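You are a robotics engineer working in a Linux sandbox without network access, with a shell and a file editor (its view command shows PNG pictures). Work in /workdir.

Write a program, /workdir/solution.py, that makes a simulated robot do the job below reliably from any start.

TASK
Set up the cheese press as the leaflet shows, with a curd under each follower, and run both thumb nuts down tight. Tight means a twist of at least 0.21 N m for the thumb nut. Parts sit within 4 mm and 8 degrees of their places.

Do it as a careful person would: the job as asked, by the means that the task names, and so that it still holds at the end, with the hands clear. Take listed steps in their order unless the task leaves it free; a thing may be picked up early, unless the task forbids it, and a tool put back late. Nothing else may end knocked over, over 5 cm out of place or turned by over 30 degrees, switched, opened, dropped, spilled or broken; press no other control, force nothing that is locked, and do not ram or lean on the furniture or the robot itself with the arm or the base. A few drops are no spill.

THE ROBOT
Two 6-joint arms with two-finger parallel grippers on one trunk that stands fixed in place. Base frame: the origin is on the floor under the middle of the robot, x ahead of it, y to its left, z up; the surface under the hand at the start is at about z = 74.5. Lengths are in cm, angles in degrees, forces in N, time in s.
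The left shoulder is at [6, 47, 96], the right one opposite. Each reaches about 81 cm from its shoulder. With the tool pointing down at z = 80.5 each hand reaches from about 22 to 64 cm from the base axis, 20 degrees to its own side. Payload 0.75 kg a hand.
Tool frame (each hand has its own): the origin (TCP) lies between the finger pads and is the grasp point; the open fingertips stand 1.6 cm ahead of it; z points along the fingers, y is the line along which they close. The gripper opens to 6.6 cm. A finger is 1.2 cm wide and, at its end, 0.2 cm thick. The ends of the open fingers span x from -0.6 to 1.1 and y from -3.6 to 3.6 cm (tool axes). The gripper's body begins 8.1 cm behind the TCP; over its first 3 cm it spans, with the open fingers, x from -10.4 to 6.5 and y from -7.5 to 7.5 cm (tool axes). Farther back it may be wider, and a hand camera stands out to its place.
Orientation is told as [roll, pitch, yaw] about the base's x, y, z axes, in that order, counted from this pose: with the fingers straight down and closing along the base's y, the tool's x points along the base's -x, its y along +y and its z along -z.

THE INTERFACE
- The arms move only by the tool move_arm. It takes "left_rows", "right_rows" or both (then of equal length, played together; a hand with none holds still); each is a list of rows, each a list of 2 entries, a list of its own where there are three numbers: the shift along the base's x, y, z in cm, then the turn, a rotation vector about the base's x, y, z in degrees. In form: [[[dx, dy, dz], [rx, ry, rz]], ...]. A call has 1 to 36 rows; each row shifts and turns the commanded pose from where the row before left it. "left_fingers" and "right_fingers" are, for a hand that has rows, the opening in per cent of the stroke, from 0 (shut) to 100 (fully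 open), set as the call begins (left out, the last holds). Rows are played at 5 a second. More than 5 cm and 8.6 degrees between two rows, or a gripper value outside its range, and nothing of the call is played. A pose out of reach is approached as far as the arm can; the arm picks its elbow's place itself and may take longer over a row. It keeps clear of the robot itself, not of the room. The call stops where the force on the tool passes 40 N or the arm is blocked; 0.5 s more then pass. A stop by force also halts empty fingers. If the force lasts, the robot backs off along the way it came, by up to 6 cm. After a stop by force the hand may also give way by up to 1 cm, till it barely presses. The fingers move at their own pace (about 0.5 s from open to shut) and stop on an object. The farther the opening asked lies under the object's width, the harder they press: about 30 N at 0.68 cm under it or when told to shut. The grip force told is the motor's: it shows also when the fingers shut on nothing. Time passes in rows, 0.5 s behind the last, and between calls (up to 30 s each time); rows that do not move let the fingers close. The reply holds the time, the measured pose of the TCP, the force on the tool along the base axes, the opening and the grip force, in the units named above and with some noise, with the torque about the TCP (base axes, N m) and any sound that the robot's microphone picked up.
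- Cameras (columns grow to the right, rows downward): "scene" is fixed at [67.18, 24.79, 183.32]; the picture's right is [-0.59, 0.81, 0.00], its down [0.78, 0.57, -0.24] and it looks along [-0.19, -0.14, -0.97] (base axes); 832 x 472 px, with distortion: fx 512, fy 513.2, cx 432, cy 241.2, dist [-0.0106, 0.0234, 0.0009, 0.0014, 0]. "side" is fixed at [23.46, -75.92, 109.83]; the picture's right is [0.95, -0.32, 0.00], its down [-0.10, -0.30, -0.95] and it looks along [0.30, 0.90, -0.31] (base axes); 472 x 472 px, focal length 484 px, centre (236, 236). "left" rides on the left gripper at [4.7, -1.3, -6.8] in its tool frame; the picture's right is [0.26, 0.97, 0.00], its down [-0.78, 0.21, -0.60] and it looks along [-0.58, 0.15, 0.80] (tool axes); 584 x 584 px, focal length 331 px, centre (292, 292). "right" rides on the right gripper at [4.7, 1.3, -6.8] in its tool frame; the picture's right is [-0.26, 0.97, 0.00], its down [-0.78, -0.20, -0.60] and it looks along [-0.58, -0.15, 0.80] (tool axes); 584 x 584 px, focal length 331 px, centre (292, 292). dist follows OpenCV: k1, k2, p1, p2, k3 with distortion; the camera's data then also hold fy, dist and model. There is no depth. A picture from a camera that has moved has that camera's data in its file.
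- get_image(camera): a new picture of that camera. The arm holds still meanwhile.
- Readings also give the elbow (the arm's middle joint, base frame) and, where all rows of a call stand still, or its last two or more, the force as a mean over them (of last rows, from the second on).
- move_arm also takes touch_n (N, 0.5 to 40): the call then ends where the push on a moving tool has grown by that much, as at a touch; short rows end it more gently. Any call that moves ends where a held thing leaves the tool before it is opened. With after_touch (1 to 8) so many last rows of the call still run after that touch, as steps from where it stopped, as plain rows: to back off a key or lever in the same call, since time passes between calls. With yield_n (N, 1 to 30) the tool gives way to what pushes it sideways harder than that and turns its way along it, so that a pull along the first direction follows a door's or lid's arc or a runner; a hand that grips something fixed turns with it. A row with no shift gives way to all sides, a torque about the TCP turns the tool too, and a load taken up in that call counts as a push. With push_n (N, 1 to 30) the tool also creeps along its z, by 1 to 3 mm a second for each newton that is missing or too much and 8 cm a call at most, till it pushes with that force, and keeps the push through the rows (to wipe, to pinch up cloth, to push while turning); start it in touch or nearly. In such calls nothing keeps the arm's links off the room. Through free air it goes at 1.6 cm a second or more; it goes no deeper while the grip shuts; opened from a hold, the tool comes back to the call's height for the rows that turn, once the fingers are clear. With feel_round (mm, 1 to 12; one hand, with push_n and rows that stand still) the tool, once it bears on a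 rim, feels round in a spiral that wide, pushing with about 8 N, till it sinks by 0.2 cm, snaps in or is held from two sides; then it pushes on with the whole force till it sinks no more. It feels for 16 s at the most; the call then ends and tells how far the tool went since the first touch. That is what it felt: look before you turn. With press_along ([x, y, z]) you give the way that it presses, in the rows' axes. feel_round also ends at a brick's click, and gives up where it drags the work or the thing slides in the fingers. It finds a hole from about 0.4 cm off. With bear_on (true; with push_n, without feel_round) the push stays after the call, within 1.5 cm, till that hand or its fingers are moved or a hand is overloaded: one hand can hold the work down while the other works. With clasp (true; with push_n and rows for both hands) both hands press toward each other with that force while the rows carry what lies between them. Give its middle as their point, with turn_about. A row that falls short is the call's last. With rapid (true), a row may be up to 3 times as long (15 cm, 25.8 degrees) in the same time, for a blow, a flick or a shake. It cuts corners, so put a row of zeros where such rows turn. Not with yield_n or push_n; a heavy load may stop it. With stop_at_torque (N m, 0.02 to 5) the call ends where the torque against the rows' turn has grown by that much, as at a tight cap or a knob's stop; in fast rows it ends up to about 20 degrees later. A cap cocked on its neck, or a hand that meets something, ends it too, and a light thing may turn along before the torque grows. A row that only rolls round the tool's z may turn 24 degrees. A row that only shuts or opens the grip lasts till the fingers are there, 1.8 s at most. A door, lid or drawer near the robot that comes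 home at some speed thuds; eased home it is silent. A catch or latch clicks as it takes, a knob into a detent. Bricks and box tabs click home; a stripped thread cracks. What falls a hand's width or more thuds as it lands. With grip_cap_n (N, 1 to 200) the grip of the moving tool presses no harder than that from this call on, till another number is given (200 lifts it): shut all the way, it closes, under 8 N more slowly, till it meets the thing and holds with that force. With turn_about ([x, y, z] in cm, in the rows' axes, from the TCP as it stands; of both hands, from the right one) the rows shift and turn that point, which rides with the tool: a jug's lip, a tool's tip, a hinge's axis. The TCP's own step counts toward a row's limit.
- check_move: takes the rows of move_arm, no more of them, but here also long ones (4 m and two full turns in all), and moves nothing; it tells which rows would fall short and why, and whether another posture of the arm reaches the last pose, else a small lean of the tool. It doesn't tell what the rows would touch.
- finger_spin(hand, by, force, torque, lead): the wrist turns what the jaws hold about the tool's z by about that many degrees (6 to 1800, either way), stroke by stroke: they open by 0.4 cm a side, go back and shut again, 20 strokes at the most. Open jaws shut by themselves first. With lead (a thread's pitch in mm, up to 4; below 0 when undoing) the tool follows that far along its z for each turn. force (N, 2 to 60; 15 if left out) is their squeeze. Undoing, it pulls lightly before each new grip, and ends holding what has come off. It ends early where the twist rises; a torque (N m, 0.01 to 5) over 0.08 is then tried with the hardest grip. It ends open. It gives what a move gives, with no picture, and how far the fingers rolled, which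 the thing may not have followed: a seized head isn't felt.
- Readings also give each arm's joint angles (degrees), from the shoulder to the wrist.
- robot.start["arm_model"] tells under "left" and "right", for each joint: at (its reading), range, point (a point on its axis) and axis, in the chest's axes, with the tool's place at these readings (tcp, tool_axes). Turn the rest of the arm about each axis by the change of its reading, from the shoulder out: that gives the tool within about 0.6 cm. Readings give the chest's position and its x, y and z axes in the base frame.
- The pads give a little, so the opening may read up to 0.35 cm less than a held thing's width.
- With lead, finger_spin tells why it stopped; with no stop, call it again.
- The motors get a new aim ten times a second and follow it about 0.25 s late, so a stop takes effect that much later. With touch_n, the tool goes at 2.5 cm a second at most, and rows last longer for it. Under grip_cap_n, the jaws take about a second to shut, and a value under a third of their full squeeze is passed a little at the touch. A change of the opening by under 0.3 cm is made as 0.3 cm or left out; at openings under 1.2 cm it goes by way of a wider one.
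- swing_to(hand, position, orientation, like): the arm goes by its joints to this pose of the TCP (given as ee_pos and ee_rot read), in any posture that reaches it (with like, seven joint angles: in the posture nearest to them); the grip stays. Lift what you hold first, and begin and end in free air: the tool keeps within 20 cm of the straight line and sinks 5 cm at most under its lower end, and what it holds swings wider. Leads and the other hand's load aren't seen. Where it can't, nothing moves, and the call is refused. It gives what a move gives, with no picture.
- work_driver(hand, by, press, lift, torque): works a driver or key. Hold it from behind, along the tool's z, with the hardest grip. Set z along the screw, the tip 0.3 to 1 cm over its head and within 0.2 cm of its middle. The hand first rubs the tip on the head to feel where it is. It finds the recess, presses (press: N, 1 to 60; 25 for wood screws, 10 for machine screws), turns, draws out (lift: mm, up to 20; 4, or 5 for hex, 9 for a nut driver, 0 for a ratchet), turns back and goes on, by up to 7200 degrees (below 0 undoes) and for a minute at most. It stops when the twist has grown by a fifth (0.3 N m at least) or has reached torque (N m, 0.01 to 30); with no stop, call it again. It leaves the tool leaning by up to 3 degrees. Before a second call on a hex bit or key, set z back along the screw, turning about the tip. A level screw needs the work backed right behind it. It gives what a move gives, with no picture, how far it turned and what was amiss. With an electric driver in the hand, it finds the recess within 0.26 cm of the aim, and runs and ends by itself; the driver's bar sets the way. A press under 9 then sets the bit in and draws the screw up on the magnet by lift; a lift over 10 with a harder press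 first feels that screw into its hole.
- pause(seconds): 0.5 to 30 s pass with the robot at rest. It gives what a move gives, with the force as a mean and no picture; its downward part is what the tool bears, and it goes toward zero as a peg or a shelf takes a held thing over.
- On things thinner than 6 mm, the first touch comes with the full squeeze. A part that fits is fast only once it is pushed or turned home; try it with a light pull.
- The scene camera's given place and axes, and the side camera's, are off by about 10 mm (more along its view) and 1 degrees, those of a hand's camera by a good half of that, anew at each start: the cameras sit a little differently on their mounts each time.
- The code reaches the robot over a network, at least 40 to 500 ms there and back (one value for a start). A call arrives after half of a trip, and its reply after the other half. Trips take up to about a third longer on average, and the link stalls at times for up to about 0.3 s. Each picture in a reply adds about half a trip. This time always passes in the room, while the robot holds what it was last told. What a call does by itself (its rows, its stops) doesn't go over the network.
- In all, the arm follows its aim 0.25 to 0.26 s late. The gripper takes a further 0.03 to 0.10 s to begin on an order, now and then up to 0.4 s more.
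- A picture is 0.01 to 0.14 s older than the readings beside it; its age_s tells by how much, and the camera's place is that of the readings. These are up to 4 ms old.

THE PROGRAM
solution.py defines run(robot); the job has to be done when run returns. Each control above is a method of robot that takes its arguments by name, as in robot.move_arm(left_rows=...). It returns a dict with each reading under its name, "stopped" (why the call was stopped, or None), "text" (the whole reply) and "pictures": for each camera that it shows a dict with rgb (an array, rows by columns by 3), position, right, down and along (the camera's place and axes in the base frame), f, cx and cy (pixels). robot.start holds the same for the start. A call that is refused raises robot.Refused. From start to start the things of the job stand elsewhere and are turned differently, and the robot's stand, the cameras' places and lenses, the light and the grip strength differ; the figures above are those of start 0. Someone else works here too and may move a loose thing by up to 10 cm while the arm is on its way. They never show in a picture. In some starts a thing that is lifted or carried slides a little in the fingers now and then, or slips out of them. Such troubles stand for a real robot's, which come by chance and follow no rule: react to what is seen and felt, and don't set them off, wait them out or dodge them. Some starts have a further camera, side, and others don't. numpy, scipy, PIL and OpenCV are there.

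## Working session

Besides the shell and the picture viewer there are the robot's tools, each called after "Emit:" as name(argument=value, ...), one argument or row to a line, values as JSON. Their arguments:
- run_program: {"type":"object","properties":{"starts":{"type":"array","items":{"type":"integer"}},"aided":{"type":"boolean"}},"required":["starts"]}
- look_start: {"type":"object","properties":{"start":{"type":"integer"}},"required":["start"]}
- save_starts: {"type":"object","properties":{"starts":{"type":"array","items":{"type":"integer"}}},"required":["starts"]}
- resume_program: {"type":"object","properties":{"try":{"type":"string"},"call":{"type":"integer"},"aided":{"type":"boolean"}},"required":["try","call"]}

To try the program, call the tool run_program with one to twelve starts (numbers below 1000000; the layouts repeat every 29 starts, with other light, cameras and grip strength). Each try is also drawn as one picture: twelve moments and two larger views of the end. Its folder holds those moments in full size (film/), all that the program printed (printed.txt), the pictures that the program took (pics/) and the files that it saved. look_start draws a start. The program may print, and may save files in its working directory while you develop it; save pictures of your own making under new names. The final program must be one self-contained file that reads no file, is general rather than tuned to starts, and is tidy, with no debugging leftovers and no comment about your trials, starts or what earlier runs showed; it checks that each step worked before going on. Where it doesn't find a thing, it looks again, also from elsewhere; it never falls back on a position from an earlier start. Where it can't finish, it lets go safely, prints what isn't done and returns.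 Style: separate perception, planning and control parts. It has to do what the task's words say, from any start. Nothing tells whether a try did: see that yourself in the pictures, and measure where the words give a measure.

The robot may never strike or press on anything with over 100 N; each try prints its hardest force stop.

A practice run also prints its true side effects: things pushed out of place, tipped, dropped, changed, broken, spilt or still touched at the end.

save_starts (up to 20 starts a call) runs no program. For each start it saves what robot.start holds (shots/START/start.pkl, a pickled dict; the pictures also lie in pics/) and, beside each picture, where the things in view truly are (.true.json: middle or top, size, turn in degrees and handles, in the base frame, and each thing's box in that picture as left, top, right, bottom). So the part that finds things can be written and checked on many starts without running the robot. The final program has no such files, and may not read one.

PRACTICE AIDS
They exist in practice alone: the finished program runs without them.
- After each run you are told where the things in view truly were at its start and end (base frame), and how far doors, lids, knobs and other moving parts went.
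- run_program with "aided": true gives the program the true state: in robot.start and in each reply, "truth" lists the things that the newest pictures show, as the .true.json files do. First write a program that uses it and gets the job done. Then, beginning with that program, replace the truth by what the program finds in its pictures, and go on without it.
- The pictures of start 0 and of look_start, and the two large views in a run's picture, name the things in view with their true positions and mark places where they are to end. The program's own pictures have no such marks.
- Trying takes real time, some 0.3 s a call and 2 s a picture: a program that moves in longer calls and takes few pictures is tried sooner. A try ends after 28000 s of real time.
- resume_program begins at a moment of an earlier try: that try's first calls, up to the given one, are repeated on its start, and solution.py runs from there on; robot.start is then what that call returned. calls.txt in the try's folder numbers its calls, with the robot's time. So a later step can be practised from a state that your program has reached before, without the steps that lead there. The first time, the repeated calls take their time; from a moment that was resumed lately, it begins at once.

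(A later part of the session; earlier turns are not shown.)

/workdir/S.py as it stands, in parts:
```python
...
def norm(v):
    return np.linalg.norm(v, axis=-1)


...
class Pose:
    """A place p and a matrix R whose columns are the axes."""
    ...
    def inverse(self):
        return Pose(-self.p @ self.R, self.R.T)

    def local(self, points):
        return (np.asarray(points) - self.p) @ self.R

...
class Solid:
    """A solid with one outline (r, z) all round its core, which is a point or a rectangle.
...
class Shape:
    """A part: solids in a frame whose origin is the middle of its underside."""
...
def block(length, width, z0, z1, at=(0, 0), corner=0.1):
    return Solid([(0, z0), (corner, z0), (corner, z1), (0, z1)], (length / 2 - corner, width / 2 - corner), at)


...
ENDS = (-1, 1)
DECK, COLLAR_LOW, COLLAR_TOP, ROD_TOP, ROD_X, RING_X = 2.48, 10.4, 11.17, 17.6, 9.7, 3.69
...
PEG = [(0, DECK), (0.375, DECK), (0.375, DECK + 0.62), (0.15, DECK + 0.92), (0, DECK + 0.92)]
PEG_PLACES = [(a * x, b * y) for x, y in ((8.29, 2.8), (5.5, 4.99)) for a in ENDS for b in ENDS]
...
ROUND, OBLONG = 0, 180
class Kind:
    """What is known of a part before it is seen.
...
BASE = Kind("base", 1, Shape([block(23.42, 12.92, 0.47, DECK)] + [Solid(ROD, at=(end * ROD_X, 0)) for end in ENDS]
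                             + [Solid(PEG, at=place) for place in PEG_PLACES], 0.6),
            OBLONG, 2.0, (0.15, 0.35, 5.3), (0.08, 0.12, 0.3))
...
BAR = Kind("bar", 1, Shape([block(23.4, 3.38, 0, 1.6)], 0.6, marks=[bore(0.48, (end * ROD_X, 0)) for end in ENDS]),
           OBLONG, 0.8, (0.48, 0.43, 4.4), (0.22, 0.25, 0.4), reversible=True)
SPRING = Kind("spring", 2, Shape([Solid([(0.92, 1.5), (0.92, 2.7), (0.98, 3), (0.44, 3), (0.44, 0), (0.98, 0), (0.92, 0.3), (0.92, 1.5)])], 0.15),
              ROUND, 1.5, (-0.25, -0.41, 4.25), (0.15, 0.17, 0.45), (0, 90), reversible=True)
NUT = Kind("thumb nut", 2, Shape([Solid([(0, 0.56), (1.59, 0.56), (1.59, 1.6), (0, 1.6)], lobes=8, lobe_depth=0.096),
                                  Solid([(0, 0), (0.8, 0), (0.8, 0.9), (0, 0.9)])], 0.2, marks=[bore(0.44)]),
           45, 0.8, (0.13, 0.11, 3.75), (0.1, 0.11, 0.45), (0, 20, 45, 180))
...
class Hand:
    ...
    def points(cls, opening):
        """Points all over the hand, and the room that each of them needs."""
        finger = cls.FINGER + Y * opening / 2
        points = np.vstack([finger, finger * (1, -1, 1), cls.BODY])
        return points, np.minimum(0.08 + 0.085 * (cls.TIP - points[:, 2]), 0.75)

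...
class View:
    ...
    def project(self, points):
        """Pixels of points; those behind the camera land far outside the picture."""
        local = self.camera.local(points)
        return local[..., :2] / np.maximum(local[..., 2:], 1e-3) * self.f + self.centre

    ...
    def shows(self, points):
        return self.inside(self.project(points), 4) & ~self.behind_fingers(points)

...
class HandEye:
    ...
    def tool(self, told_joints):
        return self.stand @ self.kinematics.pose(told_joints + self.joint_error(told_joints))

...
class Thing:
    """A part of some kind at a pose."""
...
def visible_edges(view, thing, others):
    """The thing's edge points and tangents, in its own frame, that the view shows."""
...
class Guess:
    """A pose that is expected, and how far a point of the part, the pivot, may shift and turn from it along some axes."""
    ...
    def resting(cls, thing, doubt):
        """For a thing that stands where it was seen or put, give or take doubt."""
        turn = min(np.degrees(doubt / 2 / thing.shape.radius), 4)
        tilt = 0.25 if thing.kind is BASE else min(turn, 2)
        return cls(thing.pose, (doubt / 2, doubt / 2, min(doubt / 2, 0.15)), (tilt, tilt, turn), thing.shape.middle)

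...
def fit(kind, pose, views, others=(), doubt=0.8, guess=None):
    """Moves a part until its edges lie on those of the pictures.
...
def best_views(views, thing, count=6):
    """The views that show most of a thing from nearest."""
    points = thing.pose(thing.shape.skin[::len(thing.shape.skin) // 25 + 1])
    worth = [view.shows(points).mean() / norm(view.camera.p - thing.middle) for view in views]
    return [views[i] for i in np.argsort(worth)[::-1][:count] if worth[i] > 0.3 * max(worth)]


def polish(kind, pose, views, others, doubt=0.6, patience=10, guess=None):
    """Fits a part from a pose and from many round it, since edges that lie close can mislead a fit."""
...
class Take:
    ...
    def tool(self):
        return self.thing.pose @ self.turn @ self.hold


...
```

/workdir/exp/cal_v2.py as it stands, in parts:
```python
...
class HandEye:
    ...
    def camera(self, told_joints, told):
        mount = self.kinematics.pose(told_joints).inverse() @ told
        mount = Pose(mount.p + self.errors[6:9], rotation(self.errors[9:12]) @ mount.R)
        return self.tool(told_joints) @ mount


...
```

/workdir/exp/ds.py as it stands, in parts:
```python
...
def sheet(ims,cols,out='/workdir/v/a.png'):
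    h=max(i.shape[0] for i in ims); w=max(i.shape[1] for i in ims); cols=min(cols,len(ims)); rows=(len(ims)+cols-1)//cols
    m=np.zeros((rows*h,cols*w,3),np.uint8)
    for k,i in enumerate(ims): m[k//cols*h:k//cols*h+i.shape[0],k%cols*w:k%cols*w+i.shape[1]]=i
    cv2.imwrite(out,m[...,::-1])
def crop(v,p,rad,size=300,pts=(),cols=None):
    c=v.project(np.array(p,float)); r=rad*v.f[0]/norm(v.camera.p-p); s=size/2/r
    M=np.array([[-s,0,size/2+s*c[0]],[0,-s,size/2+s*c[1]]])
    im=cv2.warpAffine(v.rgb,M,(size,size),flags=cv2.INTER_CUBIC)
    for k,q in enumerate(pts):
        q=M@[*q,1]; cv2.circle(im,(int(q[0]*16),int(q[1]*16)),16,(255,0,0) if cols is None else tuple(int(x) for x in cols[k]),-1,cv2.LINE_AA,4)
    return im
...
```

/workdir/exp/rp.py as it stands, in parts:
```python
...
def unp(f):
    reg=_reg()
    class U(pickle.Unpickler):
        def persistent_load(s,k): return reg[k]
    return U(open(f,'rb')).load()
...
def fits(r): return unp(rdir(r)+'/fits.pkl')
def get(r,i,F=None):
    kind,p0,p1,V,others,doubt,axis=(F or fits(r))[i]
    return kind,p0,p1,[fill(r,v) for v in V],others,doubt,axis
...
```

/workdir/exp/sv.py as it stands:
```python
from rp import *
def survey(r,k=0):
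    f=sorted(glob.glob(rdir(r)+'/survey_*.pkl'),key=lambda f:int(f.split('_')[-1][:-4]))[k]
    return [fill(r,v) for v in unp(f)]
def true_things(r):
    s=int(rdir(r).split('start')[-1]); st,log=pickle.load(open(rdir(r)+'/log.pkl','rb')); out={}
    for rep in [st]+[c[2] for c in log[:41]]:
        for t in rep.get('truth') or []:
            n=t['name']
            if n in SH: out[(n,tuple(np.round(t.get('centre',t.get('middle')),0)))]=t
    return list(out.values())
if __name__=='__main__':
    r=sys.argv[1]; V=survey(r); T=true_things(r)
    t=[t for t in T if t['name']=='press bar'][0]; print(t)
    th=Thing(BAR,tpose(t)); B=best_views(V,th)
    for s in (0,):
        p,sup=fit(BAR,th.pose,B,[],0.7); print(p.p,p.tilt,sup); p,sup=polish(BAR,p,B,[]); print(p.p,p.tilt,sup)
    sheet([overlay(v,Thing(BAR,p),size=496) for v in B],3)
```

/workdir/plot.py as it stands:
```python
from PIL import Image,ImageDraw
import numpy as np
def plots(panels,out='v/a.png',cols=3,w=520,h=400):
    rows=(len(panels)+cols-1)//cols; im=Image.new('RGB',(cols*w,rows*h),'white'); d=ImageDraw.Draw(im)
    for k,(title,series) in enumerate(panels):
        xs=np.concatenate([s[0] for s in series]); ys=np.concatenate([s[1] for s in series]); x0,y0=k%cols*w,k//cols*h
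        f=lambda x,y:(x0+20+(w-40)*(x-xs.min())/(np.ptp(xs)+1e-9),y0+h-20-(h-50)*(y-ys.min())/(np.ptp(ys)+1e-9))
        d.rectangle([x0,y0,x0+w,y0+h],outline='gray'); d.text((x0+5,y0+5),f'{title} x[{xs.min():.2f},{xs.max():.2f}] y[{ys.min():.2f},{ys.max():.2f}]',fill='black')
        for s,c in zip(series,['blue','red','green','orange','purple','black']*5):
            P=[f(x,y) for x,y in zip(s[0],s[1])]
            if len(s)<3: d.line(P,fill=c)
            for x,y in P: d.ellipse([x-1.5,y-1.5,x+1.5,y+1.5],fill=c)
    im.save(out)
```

```bash
cd /workdir; export OMP_NUM_THREADS=1; cat > exp/t4.py <<'E'
from sv import *
TIP=[(0.38,ROD_TOP-1.5),(0.38,ROD_TOP-0.1),(0.29,ROD_TOP),(0,ROD_TOP)]
COL=[(0.38,COLLAR_LOW-.5),(0.38, COLLAR_LOW), (1.0, COLLAR_LOW),(1.0, COLLAR_TOP), (0.38, COLLAR_TOP),(.38,COLLAR_TOP+.5)]
feats={'deck':Shape([block(23.42,12.92,.47,DECK)],.5),'pegs':Shape([Solid(PEG,at=p) for p in PEG_PLACES],.2)}
for e in ENDS:
    feats['tip%d'%e]=Shape([Solid(TIP,at=(e*ROD_X,0))],.08); feats['col%d'%e]=Shape([Solid(COL,at=(e*ROD_X,0))],.15)
res={k:[] for k in feats}; ims=[]
for d in sorted(glob.glob('/workdir/runs/027*')):
    V=survey(d); job=unp(sorted(glob.glob(d+'/ck_*.pkl'),key=lambda f:int(f.split('_')[-1][:-4]))[0]); base=job.worker.seats[0].part
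    if 'start5' in d: V=survey(d,2)
    for arm in (0,1):
        W=[v for v in V if (v.eye.kinematics.shoulder[1]>0)==(arm==0)]
        pose,s=fit(BASE,base.pose,best_views(W,base,8),[],.3,Guess.resting(base,.6))
        for k,sh in feats.items():
            kind=Kind(k,1,sh,360); c=sh.points.mean(0); th=Thing(kind,pose)
            B=[v for v in W if v.shows(pose(c)[None])[0]] if k[:3] in('tip','col') else best_views(W,base,8)
            if len(B)<2: continue
            p,s=fit(kind,pose,B,[],.25,Guess(pose,.3,.02,c))
            off=pose.local(p(c))-c
            if k.endswith('-1'): off=off*(-1,-1,1)
            if s>.3: res[k].append([*off,s,len(B)])
            if k=='tip1' and len(ims)<12: 
                v=min(B,key=lambda v:norm(v.camera.p-pose(c))); ims.append(crop(v,pose(c),1.5,300,v.project(p(visible_edges(v,Thing(kind,p),[])[0]))))
for k,r in res.items(): r=np.array(r); print(k,len(r),np.median(r,0),r.std(0))
sheet(ims,4)
E
python exp/t4.py
```

```text
deck 12 [ 0.    0.   -0.03  0.74  7.  ] [0.02 0.01 0.02 0.04 1.31]
pegs 12 [-0.    0.    0.02  0.71  7.  ] [0.01 0.01 0.01 0.05 1.31]
tip-1 12 [ 0.   -0.02  0.02  0.65  5.  ] [0.03 0.04 0.03 0.09 3.06]
col-1 12 [-0.    0.01  0.04  0.48  5.  ] [0.03 0.02 0.03 0.05 2.81]
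tip1 11 [0.   0.01 0.02 0.65 5.  ] [0.05 0.04 0.04 0.07 3.85]
col1 11 [-0.    0.    0.04  0.45  5.  ] [0.01 0.02 0.03 0.05 3.66]
```

View /workdir/v/a.png

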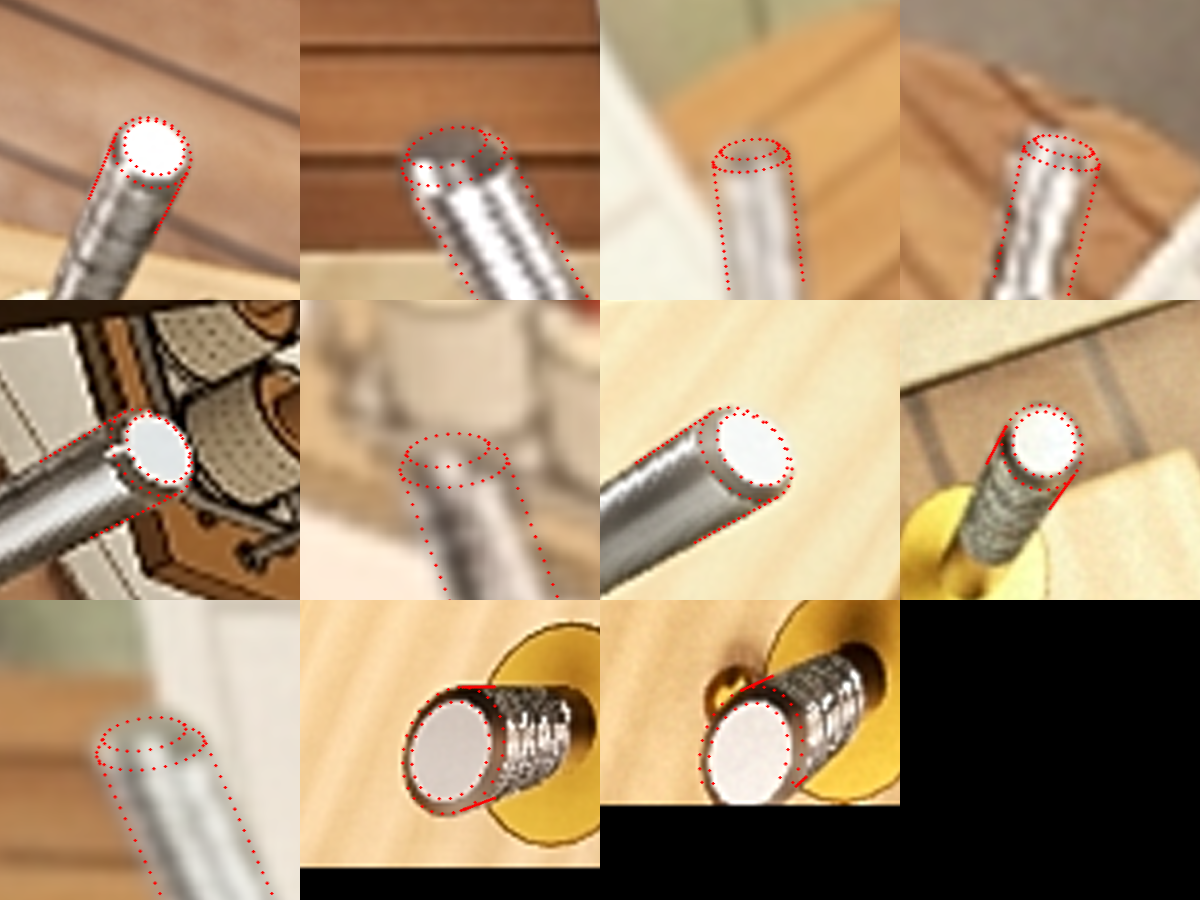

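```bash
cd /workdir; export OMP_NUM_THREADS=1; cat > exp/t5.py <<'E'
from sv import *
TIP=Kind('tip',2,Shape([Solid([(0,-4.2),(0.38,-4.2),(0.38,-0.1),(0.29,0),(0,0)])],.08),ROUND)
TIP.shape.middle=0*Z
for d in sorted(glob.glob('/workdir/runs/027*')):
    F=fits(d); st,log=pickle.load(open(d+'/log.pkl','rb'))
    for i,(kind,p0,p1,V,others,doubt,_) in enumerate(F):
        if kind is BASE and len(V)==2 and F[i-1][0] in (BAR,SPRING,NUT):
            V=get(d,i,F)[3]; line='%s %3d %-9s'%(d[-6:],i,F[i-1][0].name)
            # the load as it was in each view
            load=F[i-1]; hold=load[2].inverse()@V[-1].tool
            for e in ENDS:
                c=p1([e*ROD_X,0,ROD_TOP])
                if load[0] is not BAR and norm(c-V[-1].tool.p)>8: continue
                rest=[o for o in others if o.kind is not load[0] or norm(o.middle-load[2](load[0].shape.middle))>.5]
                for W in (V[:1],V):
                    O=rest+[Thing(load[0],W[-1].tool@hold.inverse())]
                    n=[len(visible_edges(v,Thing(TIP,Pose(c)),rest+[Thing(load[0],v.tool@hold.inverse())])[0]) for v in W]
                    if len(W)==2: W=[v for v,k in zip(W,n) if k>10]; O=rest
                    p,s=polish(TIP,Pose(c),W,O,.3,3,Guess(Pose(c),(.15,.15,.15),.1,0*Z))
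                    line+=' | %s %s %.2f'%(n,p.p-c,s)
            print(line)
E
python exp/t5.py
```

```text
start1  89 bar       | [0] [0. 0. 0.] 0.00 | [0, 0] [0. 0. 0.] 0.00 | [0] [0. 0. 0.] 0.00 | [0, 0] [0. 0. 0.] 0.00
start1  98 spring    | [166] [ 0.   -0.01 -0.01] 0.35 | [166, 87] [ 0.   -0.01 -0.  ] 0.29
start1 107 spring    | [143] [-0.08 -0.07  0.02] 0.67 | [143, 81] [-0.08 -0.07  0.02] 0.49
start1 116 thumb nut | [92] [0.03 0.03 0.03] 0.56 | [92, 2] [ 0.03 -0.06 -0.02] 0.48
start1 129 thumb nut | [61] [-0.02  0.03  0.01] 0.77 | [61, 0] [-0.02  0.03  0.01] 0.53
start3 107 bar       | [0] [0. 0. 0.] 0.00 | [0, 0] [0. 0. 0.] 0.00 | [0] [0. 0. 0.] 0.00 | [0, 0] [0. 0. 0.] 0.00
start3 109 bar       | [0] [0. 0. 0.] 0.00 | [0, 0] [0. 0. 0.] 0.00 | [0] [0. 0. 0.] 0.00 | [0, 0] [0. 0. 0.] 0.00
start3 111 bar       | [0] [0. 0. 0.] 0.00 | [0, 0] [0. 0. 0.] 0.00 | [0] [0. 0. 0.] 0.00 | [0, 0] [0. 0. 0.] 0.00
start3 113 bar       | [0] [0. 0. 0.] 0.00 | [0, 0] [0. 0. 0.] 0.00 | [0] [0. 0. 0.] 0.00 | [0, 0] [0. 0. 0.] 0.00
start3 115 bar       | [0] [0. 0. 0.] 0.00 | [0, 0] [0. 0. 0.] 0.00 | [0] [0. 0. 0.] 0.00 | [0, 0] [0. 0. 0.] 0.00
start3 124 spring    | [166] [ 0.02 -0.01  0.01] 0.42 | [166, 151] [ 0.01 -0.    0.01] 0.37
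start3 126 spring    | [166] [ 0.02 -0.    0.  ] 0.43 | [166, 101] [ 0.01  0.   -0.  ] 0.35
start3 128 spring    | [166] [ 0.01 -0.01  0.01] 0.42 | [166, 103] [0.01 0.   0.  ] 0.37
start3 130 spring    | [166] [ 0.01 -0.    0.01] 0.42 | [166, 133] [0.01 0.   0.  ] 0.39
start3 139 spring    | [131] [-0.01 -0.03 -0.  ] 0.67 | [131, 59] [ 0.02 -0.02 -0.02] 0.53
start3 148 thumb nut | [2] [0. 0. 0.] 0.00 | [2, 0] [0. 0. 0.] 0.00
start3 161 thumb nut | [92] [0.11 0.01 0.04] 0.75 | [92, 14] [0.11 0.   0.04] 0.43
start3 163 thumb nut | [93] [0.1  0.02 0.04] 0.75 | [93, 4] [0.1  0.02 0.04] 0.75
start3 165 thumb nut | [92] [0.09 0.02 0.04] 0.75 | [92, 7] [0.09 0.02 0.04] 0.75
start3 167 thumb nut | [92] [0.09 0.02 0.04] 0.75 | [92, 13] [0.09 0.02 0.04] 0.43
start3 169 thumb nut | [92] [0.09 0.02 0.04] 0.75 | [92, 20] [0.09 0.02 0.03] 0.44
start3 181 thumb nut | [64] [-0.01 -0.02  0.01] 0.74 | [64, 3] [-0.01 -0.02  0.01] 0.47
start4 121 bar       | [0] [0. 0. 0.] 0.00 | [0, 0] [0. 0. 0.] 0.00 | [0] [0. 0. 0.] 0.00 | [0, 0] [0. 0. 0.] 0.00
start4 130 spring    | [167] [0.   0.01 0.02] 0.43 | [167, 146] [ 0.01  0.07 -0.01] 0.45
start4 132 spring    | [167] [-0.01  0.01  0.04] 0.43 | [167, 99] [ 0.01  0.03 -0.  ] 0.42
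start4 141 spring    | [105] [-0.06  0.03 -0.01] 0.65 | [105, 7] [-0.06  0.03 -0.  ] 0.40
start4 150 thumb nut | [65] [0.02 0.07 0.03] 0.42 | [65, 10] [0.02 0.07 0.03] 0.21
start4 163 thumb nut | [91] [-0.01  0.03  0.02] 0.76 | [91, 0] [-0.01  0.03  0.02] 0.76
start6 125 bar       | [0] [0. 0. 0.] 0.00 | [0, 0] [0. 0. 0.] 0.00 | [0] [0. 0. 0.] 0.00 | [0, 0] [0. 0. 0.] 0.00
start6 134 spring    | [166] [0.   0.02 0.02] 0.42 | [166, 147] [-0.    0.03  0.02] 0.44
start6 136 spring    | [166] [-0.01  0.02  0.02] 0.43 | [166, 164] [-0.01  0.02  0.03] 0.47
start6 145 spring    | [166] [-0.01  0.01 -0.01] 0.66 | [166, 88] [ 0.02 -0.02 -0.  ] 0.56
start6 154 thumb nut | [90] [ 0.03 -0.    0.01] 0.63 | [90, 42] [0.01 0.01 0.01] 0.23
start6 167 thumb nut | [64] [ 0.01 -0.02  0.  ] 0.68 | [64, 12] [ 0.01 -0.01  0.  ] 0.21
```

```bash
cd /workdir; export OMP_NUM_THREADS=1; f() { grep -v "stopped: None" runs/027_start$1/dev.txt | sed -n "/fit#$2 /,/fit#$3 /p" | sed -E 's/ +/ /g; s/turned \[[^]]*\]//' | cut -c1-125; }; f 3 104 117; echo; f 3 121 132; echo; f 4 127 134; echo; f 6 131 138
```

```text
 fit#104 bar n1 sup 0.77 moved [ 0. 0. -0.]  tilt 0.4 at [28.97 4.47 96.03]
 fit#105 base n1 sup 0.59 moved [-0.03 0.04 0.01]  tilt 0.3 at [29.1 4.74 83.07]
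 play [372 850s] right rows 5 free True at [28.99 4.93 95.49] off [0.02 0.06 0.63] F [1.3, 2.1, 0.8]
 fit#106 bar n1 sup 0.78 moved [-0. 0.01 0. ]  tilt 1.1 at [29.14 4.8 94.21]
 fit#107 base n2 sup 0.62 moved [ 0.01 0. -0. ]  tilt 0.3 at [29.11 4.75 83.07]
 play [374 853s] right rows 3 free True at [28.98 5. 94.97] off [-0. 0.13 0.57] F [-2.2, -5.6, -2.0]
 settle right: 5 calls, miss 0.22 -> 0.05 off [ 0.05 -0.01 -0.02] rot [-0.2 -0.2 -0. ]
 play [380 864s] right rows 4 free False at [28.97 4.85 93.85] off [-0.03 0.02 0.69] F [-7.1, -14.8, -2.8]
 play [381 866s] right rows 3 free True at [28.87 4.8 94.34] off [-0.11 -0.06 -0.52] F [3.9, 12.3, 0.7]
 fit#108 bar n1 sup 0.57 moved [ 0.01 -0.08 0. ]  tilt 3.1 at [28.99 4.54 93.08]
 fit#109 base n2 sup 0.63 moved [ 0. 0. -0.]  tilt 0.3 at [29.11 4.75 83.06]
 settle right: 3 calls, miss 0.11 -> 0.06 off [0.05 0.02 0.02] rot [-0.1 -0.1 0.1]
 play [387 877s] right rows 4 free False at [29.09 4.96 94.12] off [0.09 0.08 0.96] F [-4.8, -9.6, -0.2]
 fit#110 bar n1 sup 0.69 moved [-0.01 -0.01 0.02]  tilt 0.5 at [29.14 4.67 93.37]
 fit#111 base n2 sup 0.60 moved [ 0.01 0.02 -0. ]  tilt 0.3 at [29.13 4.76 83.06]
 settle right: 3 calls, miss 0.22 -> 0.05 off [-0.03 0. 0.04] rot [ 0.3 -0. 0.2]
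 play [394 890s] right rows 4 free False at [28.96 4.84 93.82] off [ 0. -0.01 0.69] F [2.5, 6.5, 2.4]
 fit#112 bar n1 sup 0.71 moved [-0. -0.01 0. ]  tilt 0.6 at [29.1 4.44 93.61]
 fit#113 base n2 sup 0.61 moved [-0.01 -0. -0.01]  tilt 0.3 at [29.12 4.76 83.06]
 settle right: 3 calls, miss 0.15 -> 0.06 off [-0.05 -0.01 0.04] rot [0. 0.5 0.1]
 play [401 903s] right rows 4 free False at [28.9 4.79 93.79] off [-0.05 -0.06 0.67] F [-6.3, -14.6, -3.6]
 fit#114 bar n1 sup 0.69 moved [ 0. -0.01 0. ]  tilt 0.8 at [29.11 4.68 93.4 ]
 fit#115 base n2 sup 0.61 moved [ 0. 0. -0.]  tilt 0.3 at [29.12 4.76 83.05]
 settle right: 2 calls, miss 0.20 -> 0.06 off [-0.05 -0.02 -0.08] rot [-0.1 0. -0.1]
 play [407 914s] right rows 4 free False at [28.89 4.72 93.1 ] off [-0.04 -0.14 -0.02] F [-3.9, -5.6, -2.5]
 play [408 917s] right rows 11 free False at [28.99 4.83 88.41] off [-0.01 -0.07 0.41] F [2.2, 5.5, 9.5]
 fit#116 base n1 sup 0.64 moved [-0.01 -0.01 -0.01]  tilt 0.4 at [29.11 4.75 83.04]
 fit#117 bar n1 sup 0.66 moved [0.06 0.07 0.12]  tilt 0.3 at [29.13 4.85 86.95]

 fit#121 spring n1 sup 0.81 moved [0. 0.01 0.01]  tilt 0.4 at [29.51 -4.8 96.25]
 fit#122 base n1 sup 0.61 moved [ 0.02 -0.12 -0.02]  tilt 0.3 at [29.13 4.64 83.03]
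 play [429 966s] left rows 4 free True at [29.23 -5.1 96.07] off [-0.1 -0.12 0.53] F [-4.5, 8.2, -3.1]
 fit#123 spring n1 sup 0.81 moved [-0. 0. 0.]  tilt 0.4 at [29.3 -5.01 94.76]
 fit#124 base n2 sup 0.61 moved [ 0. 0.01 -0.01]  tilt 0.3 at [29.13 4.65 83.02]
 settle left: 3 calls, miss 0.20 -> 0.04 off [ 0.04 -0.02 0.07] rot [-0.4 0.3 0.2]
 play [435 977s] left rows 4 free False at [29.39 -5. 94.68] off [ 0.02 -0.05 0.85] F [-3.3, 6.9, -0.7]
 fit#125 spring n1 sup 0.79 moved [ 0. -0. 0.]  tilt 0.1 at [29.24 -4.88 94.05]
 fit#126 base n2 sup 0.73 moved [ 0.01 -0.03 -0. ]  tilt 0.3 at [29.14 4.62 83.01]
 settle left: 1 calls, miss 0.06 -> 0.03 off [-0.03 -0.02 0. ] rot [ 0.1 -0. -0. ]
 play [440 986s] left rows 4 free False at [29.39 -5.04 94.29] off [ 0.09 -0.05 0.45] F [-4.1, 8.6, -1.5]
 fit#127 spring n1 sup 0.81 moved [-0. -0. 0.]  tilt 0.1 at [29.39 -4.9 93.99]
 fit#128 base n2 sup 0.71 moved [ 0.01 0.01 -0.01]  tilt 0.3 at [29.15 4.63 83. ]
 settle left: 2 calls, miss 0.18 -> 0.04 off [ 0.01 0.04 -0.05] rot [ 0.2 -0.4 -0.1]
 play [446 997s] left rows 4 free False at [29.39 -5.05 94.33] off [ 0.06 -0.11 0.52] F [-0.8, -0.4, 0.9]
 fit#129 spring n1 sup 0.82 moved [ 0. -0. 0.]  tilt 0.3 at [29.73 -4.92 94.03]
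 fit#130 base n2 sup 0.60 moved [ 0. -0.01 -0.01]  tilt 0.3 at [29.15 4.62 82.99]
 settle left: 1 calls, miss 0.11 -> 0.03 off [ 0.02 -0.02 -0.02] rot [-0.2 0. -0. ]
 play [451 1006s] left rows 4 free False at [29.39 -5.05 94.2 ] off [ 0.03 -0.06 0.39] F [-2.6, 5.4, -1.7]
 play [452 1009s] left rows 8 free False at [29.46 -5.11 90.69] off [ 0.1 -0.11 0.4 ] F [3.9, -6.4, 4.5]
 fit#131 base n1 sup 0.57 moved [-0.01 0.01 -0.01]  tilt 0.3 at [29.14 4.63 82.98]
 fit#132 spring n1 sup 0.70 moved [ 0.19 -0.1 0.08]  tilt 0.5 at [29.61 -5.15 89.17]

 fit#127 spring n1 sup 0.71 moved [ 0. -0.02 -0.01]  tilt 0.6 at [32.08 -4.09 96.22]
 fit#128 base n1 sup 0.72 moved [ 0.03 -0.27 0.03]  tilt 0.7 at [30.65 5.02 83. ]
 play [441 894s] left rows 4 free True at [32.07 -4.61 95.57] off [0.09 0.03 0.49] F [-0.7, 1.6, -0.2]
 fit#129 spring n1 sup 0.67 moved [ 0. -0. -0.]  tilt 0.2 at [32.19 -4.54 94.51]
 fit#130 base n2 sup 0.74 moved [ 0.01 0.01 -0.01]  tilt 0.6 at [30.66 5.03 82.99]
 settle left: 6 calls, miss 0.07 -> 0.06 off [-0.05 -0.02 -0.11] rot [-0.3 -0.2 -0. ]
 play [450 906s] left rows 4 free False at [31.88 -4.62 94.05] off [-0.02 -0.03 0.67] F [-6.5, 10.7, -4.3]
 fit#131 spring n1 sup 0.68 moved [-0. -0. 0.]  tilt 0.4 at [32.04 -4.36 93.97]
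 fit#132 base n2 sup 0.73 moved [ 0.01 -0.02 0.01]  tilt 0.6 at [30.67 5.02 83. ]
 settle left: 6 calls, miss 0.19 -> 0.05 off [-0.02 -0.03 0.09] rot [-0.3 -0.1 -0.6]
 play [460 920s] left rows 4 free False at [31.98 -4.73 93.41] off [ 0.04 -0.1 0.01] F [1.2, -4.5, 2.0]
 play [461 923s] left rows 8 free False at [32. -4.83 90.19] off [ 0.02 -0.2 0.31] F [-0.5, -1.3, 4.9]
 fit#133 base n1 sup 0.74 moved [-0.01 0.01 -0. ]  tilt 0.6 at [30.65 5.02 83. ]
 fit#134 spring n1 sup 0.74 moved [ 0.04 -0.11 0.06]  tilt 0.5 at [32.08 -4.78 89.05]

 fit#131 spring n1 sup 0.64 moved [-0. 0. -0.]  tilt 0.6 at [ 31.31 -10.01 96.77]
 fit#132 base n1 sup 0.50 moved [-0.01 -0.06 0.05]  tilt 0.1 at [30.37 -0.16 83.27]
 fit#133 spring n1 sup 0.63 moved [-0. 0.01 0. ]  tilt 0.4 at [31.12 -9.68 94.5 ]
 fit#134 base n2 sup 0.66 moved [-0. 0.02 -0. ]  tilt 0.0 at [30.37 -0.14 83.26]
 settle left: 5 calls, miss 0.10 -> 0.05 off [-0.04 0.02 -0.06] rot [-0.2 -0. 0.1]
 play [496 1050s] left rows 4 free False at [31.2 -9.69 94.46] off [ 0.04 -0.05 0.48] F [0.1, 0.6, 1.1]
 fit#135 spring n1 sup 0.64 moved [ 0. -0. 0.]  tilt 0.2 at [31.19 -9.94 94.59]
 fit#136 base n2 sup 0.61 moved [0.01 0.01 0.01]  tilt 0.0 at [30.38 -0.12 83.27]
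 settle left: 1 calls, miss 0.11 -> 0.04 off [-0.04 -0.02 0.02] rot [-0.4 -0.4 0.2]
 play [501 1058s] left rows 4 free False at [31.18 -9.6 94.12] off [0.02 0.04 0.13] F [-1.5, 4.6, -1.2]
 play [502 1061s] left rows 8 free False at [31.3 -9.69 90.68] off [ 0.08 -0.03 0.22] F [-1.4, 5.3, 2.9]
 fit#137 base n1 sup 0.62 moved [-0. 0.03 -0.01]  tilt 0.0 at [30.37 -0.1 83.26]
 fit#138 spring n1 sup 0.80 moved [-0.01 -0.18 0.06]  tilt 0.1 at [31.19 -9.97 89.42]
```

```bash
cd /workdir; export OMP_NUM_THREADS=1; python exp/d4.py 027_start3
```

```text
352
```

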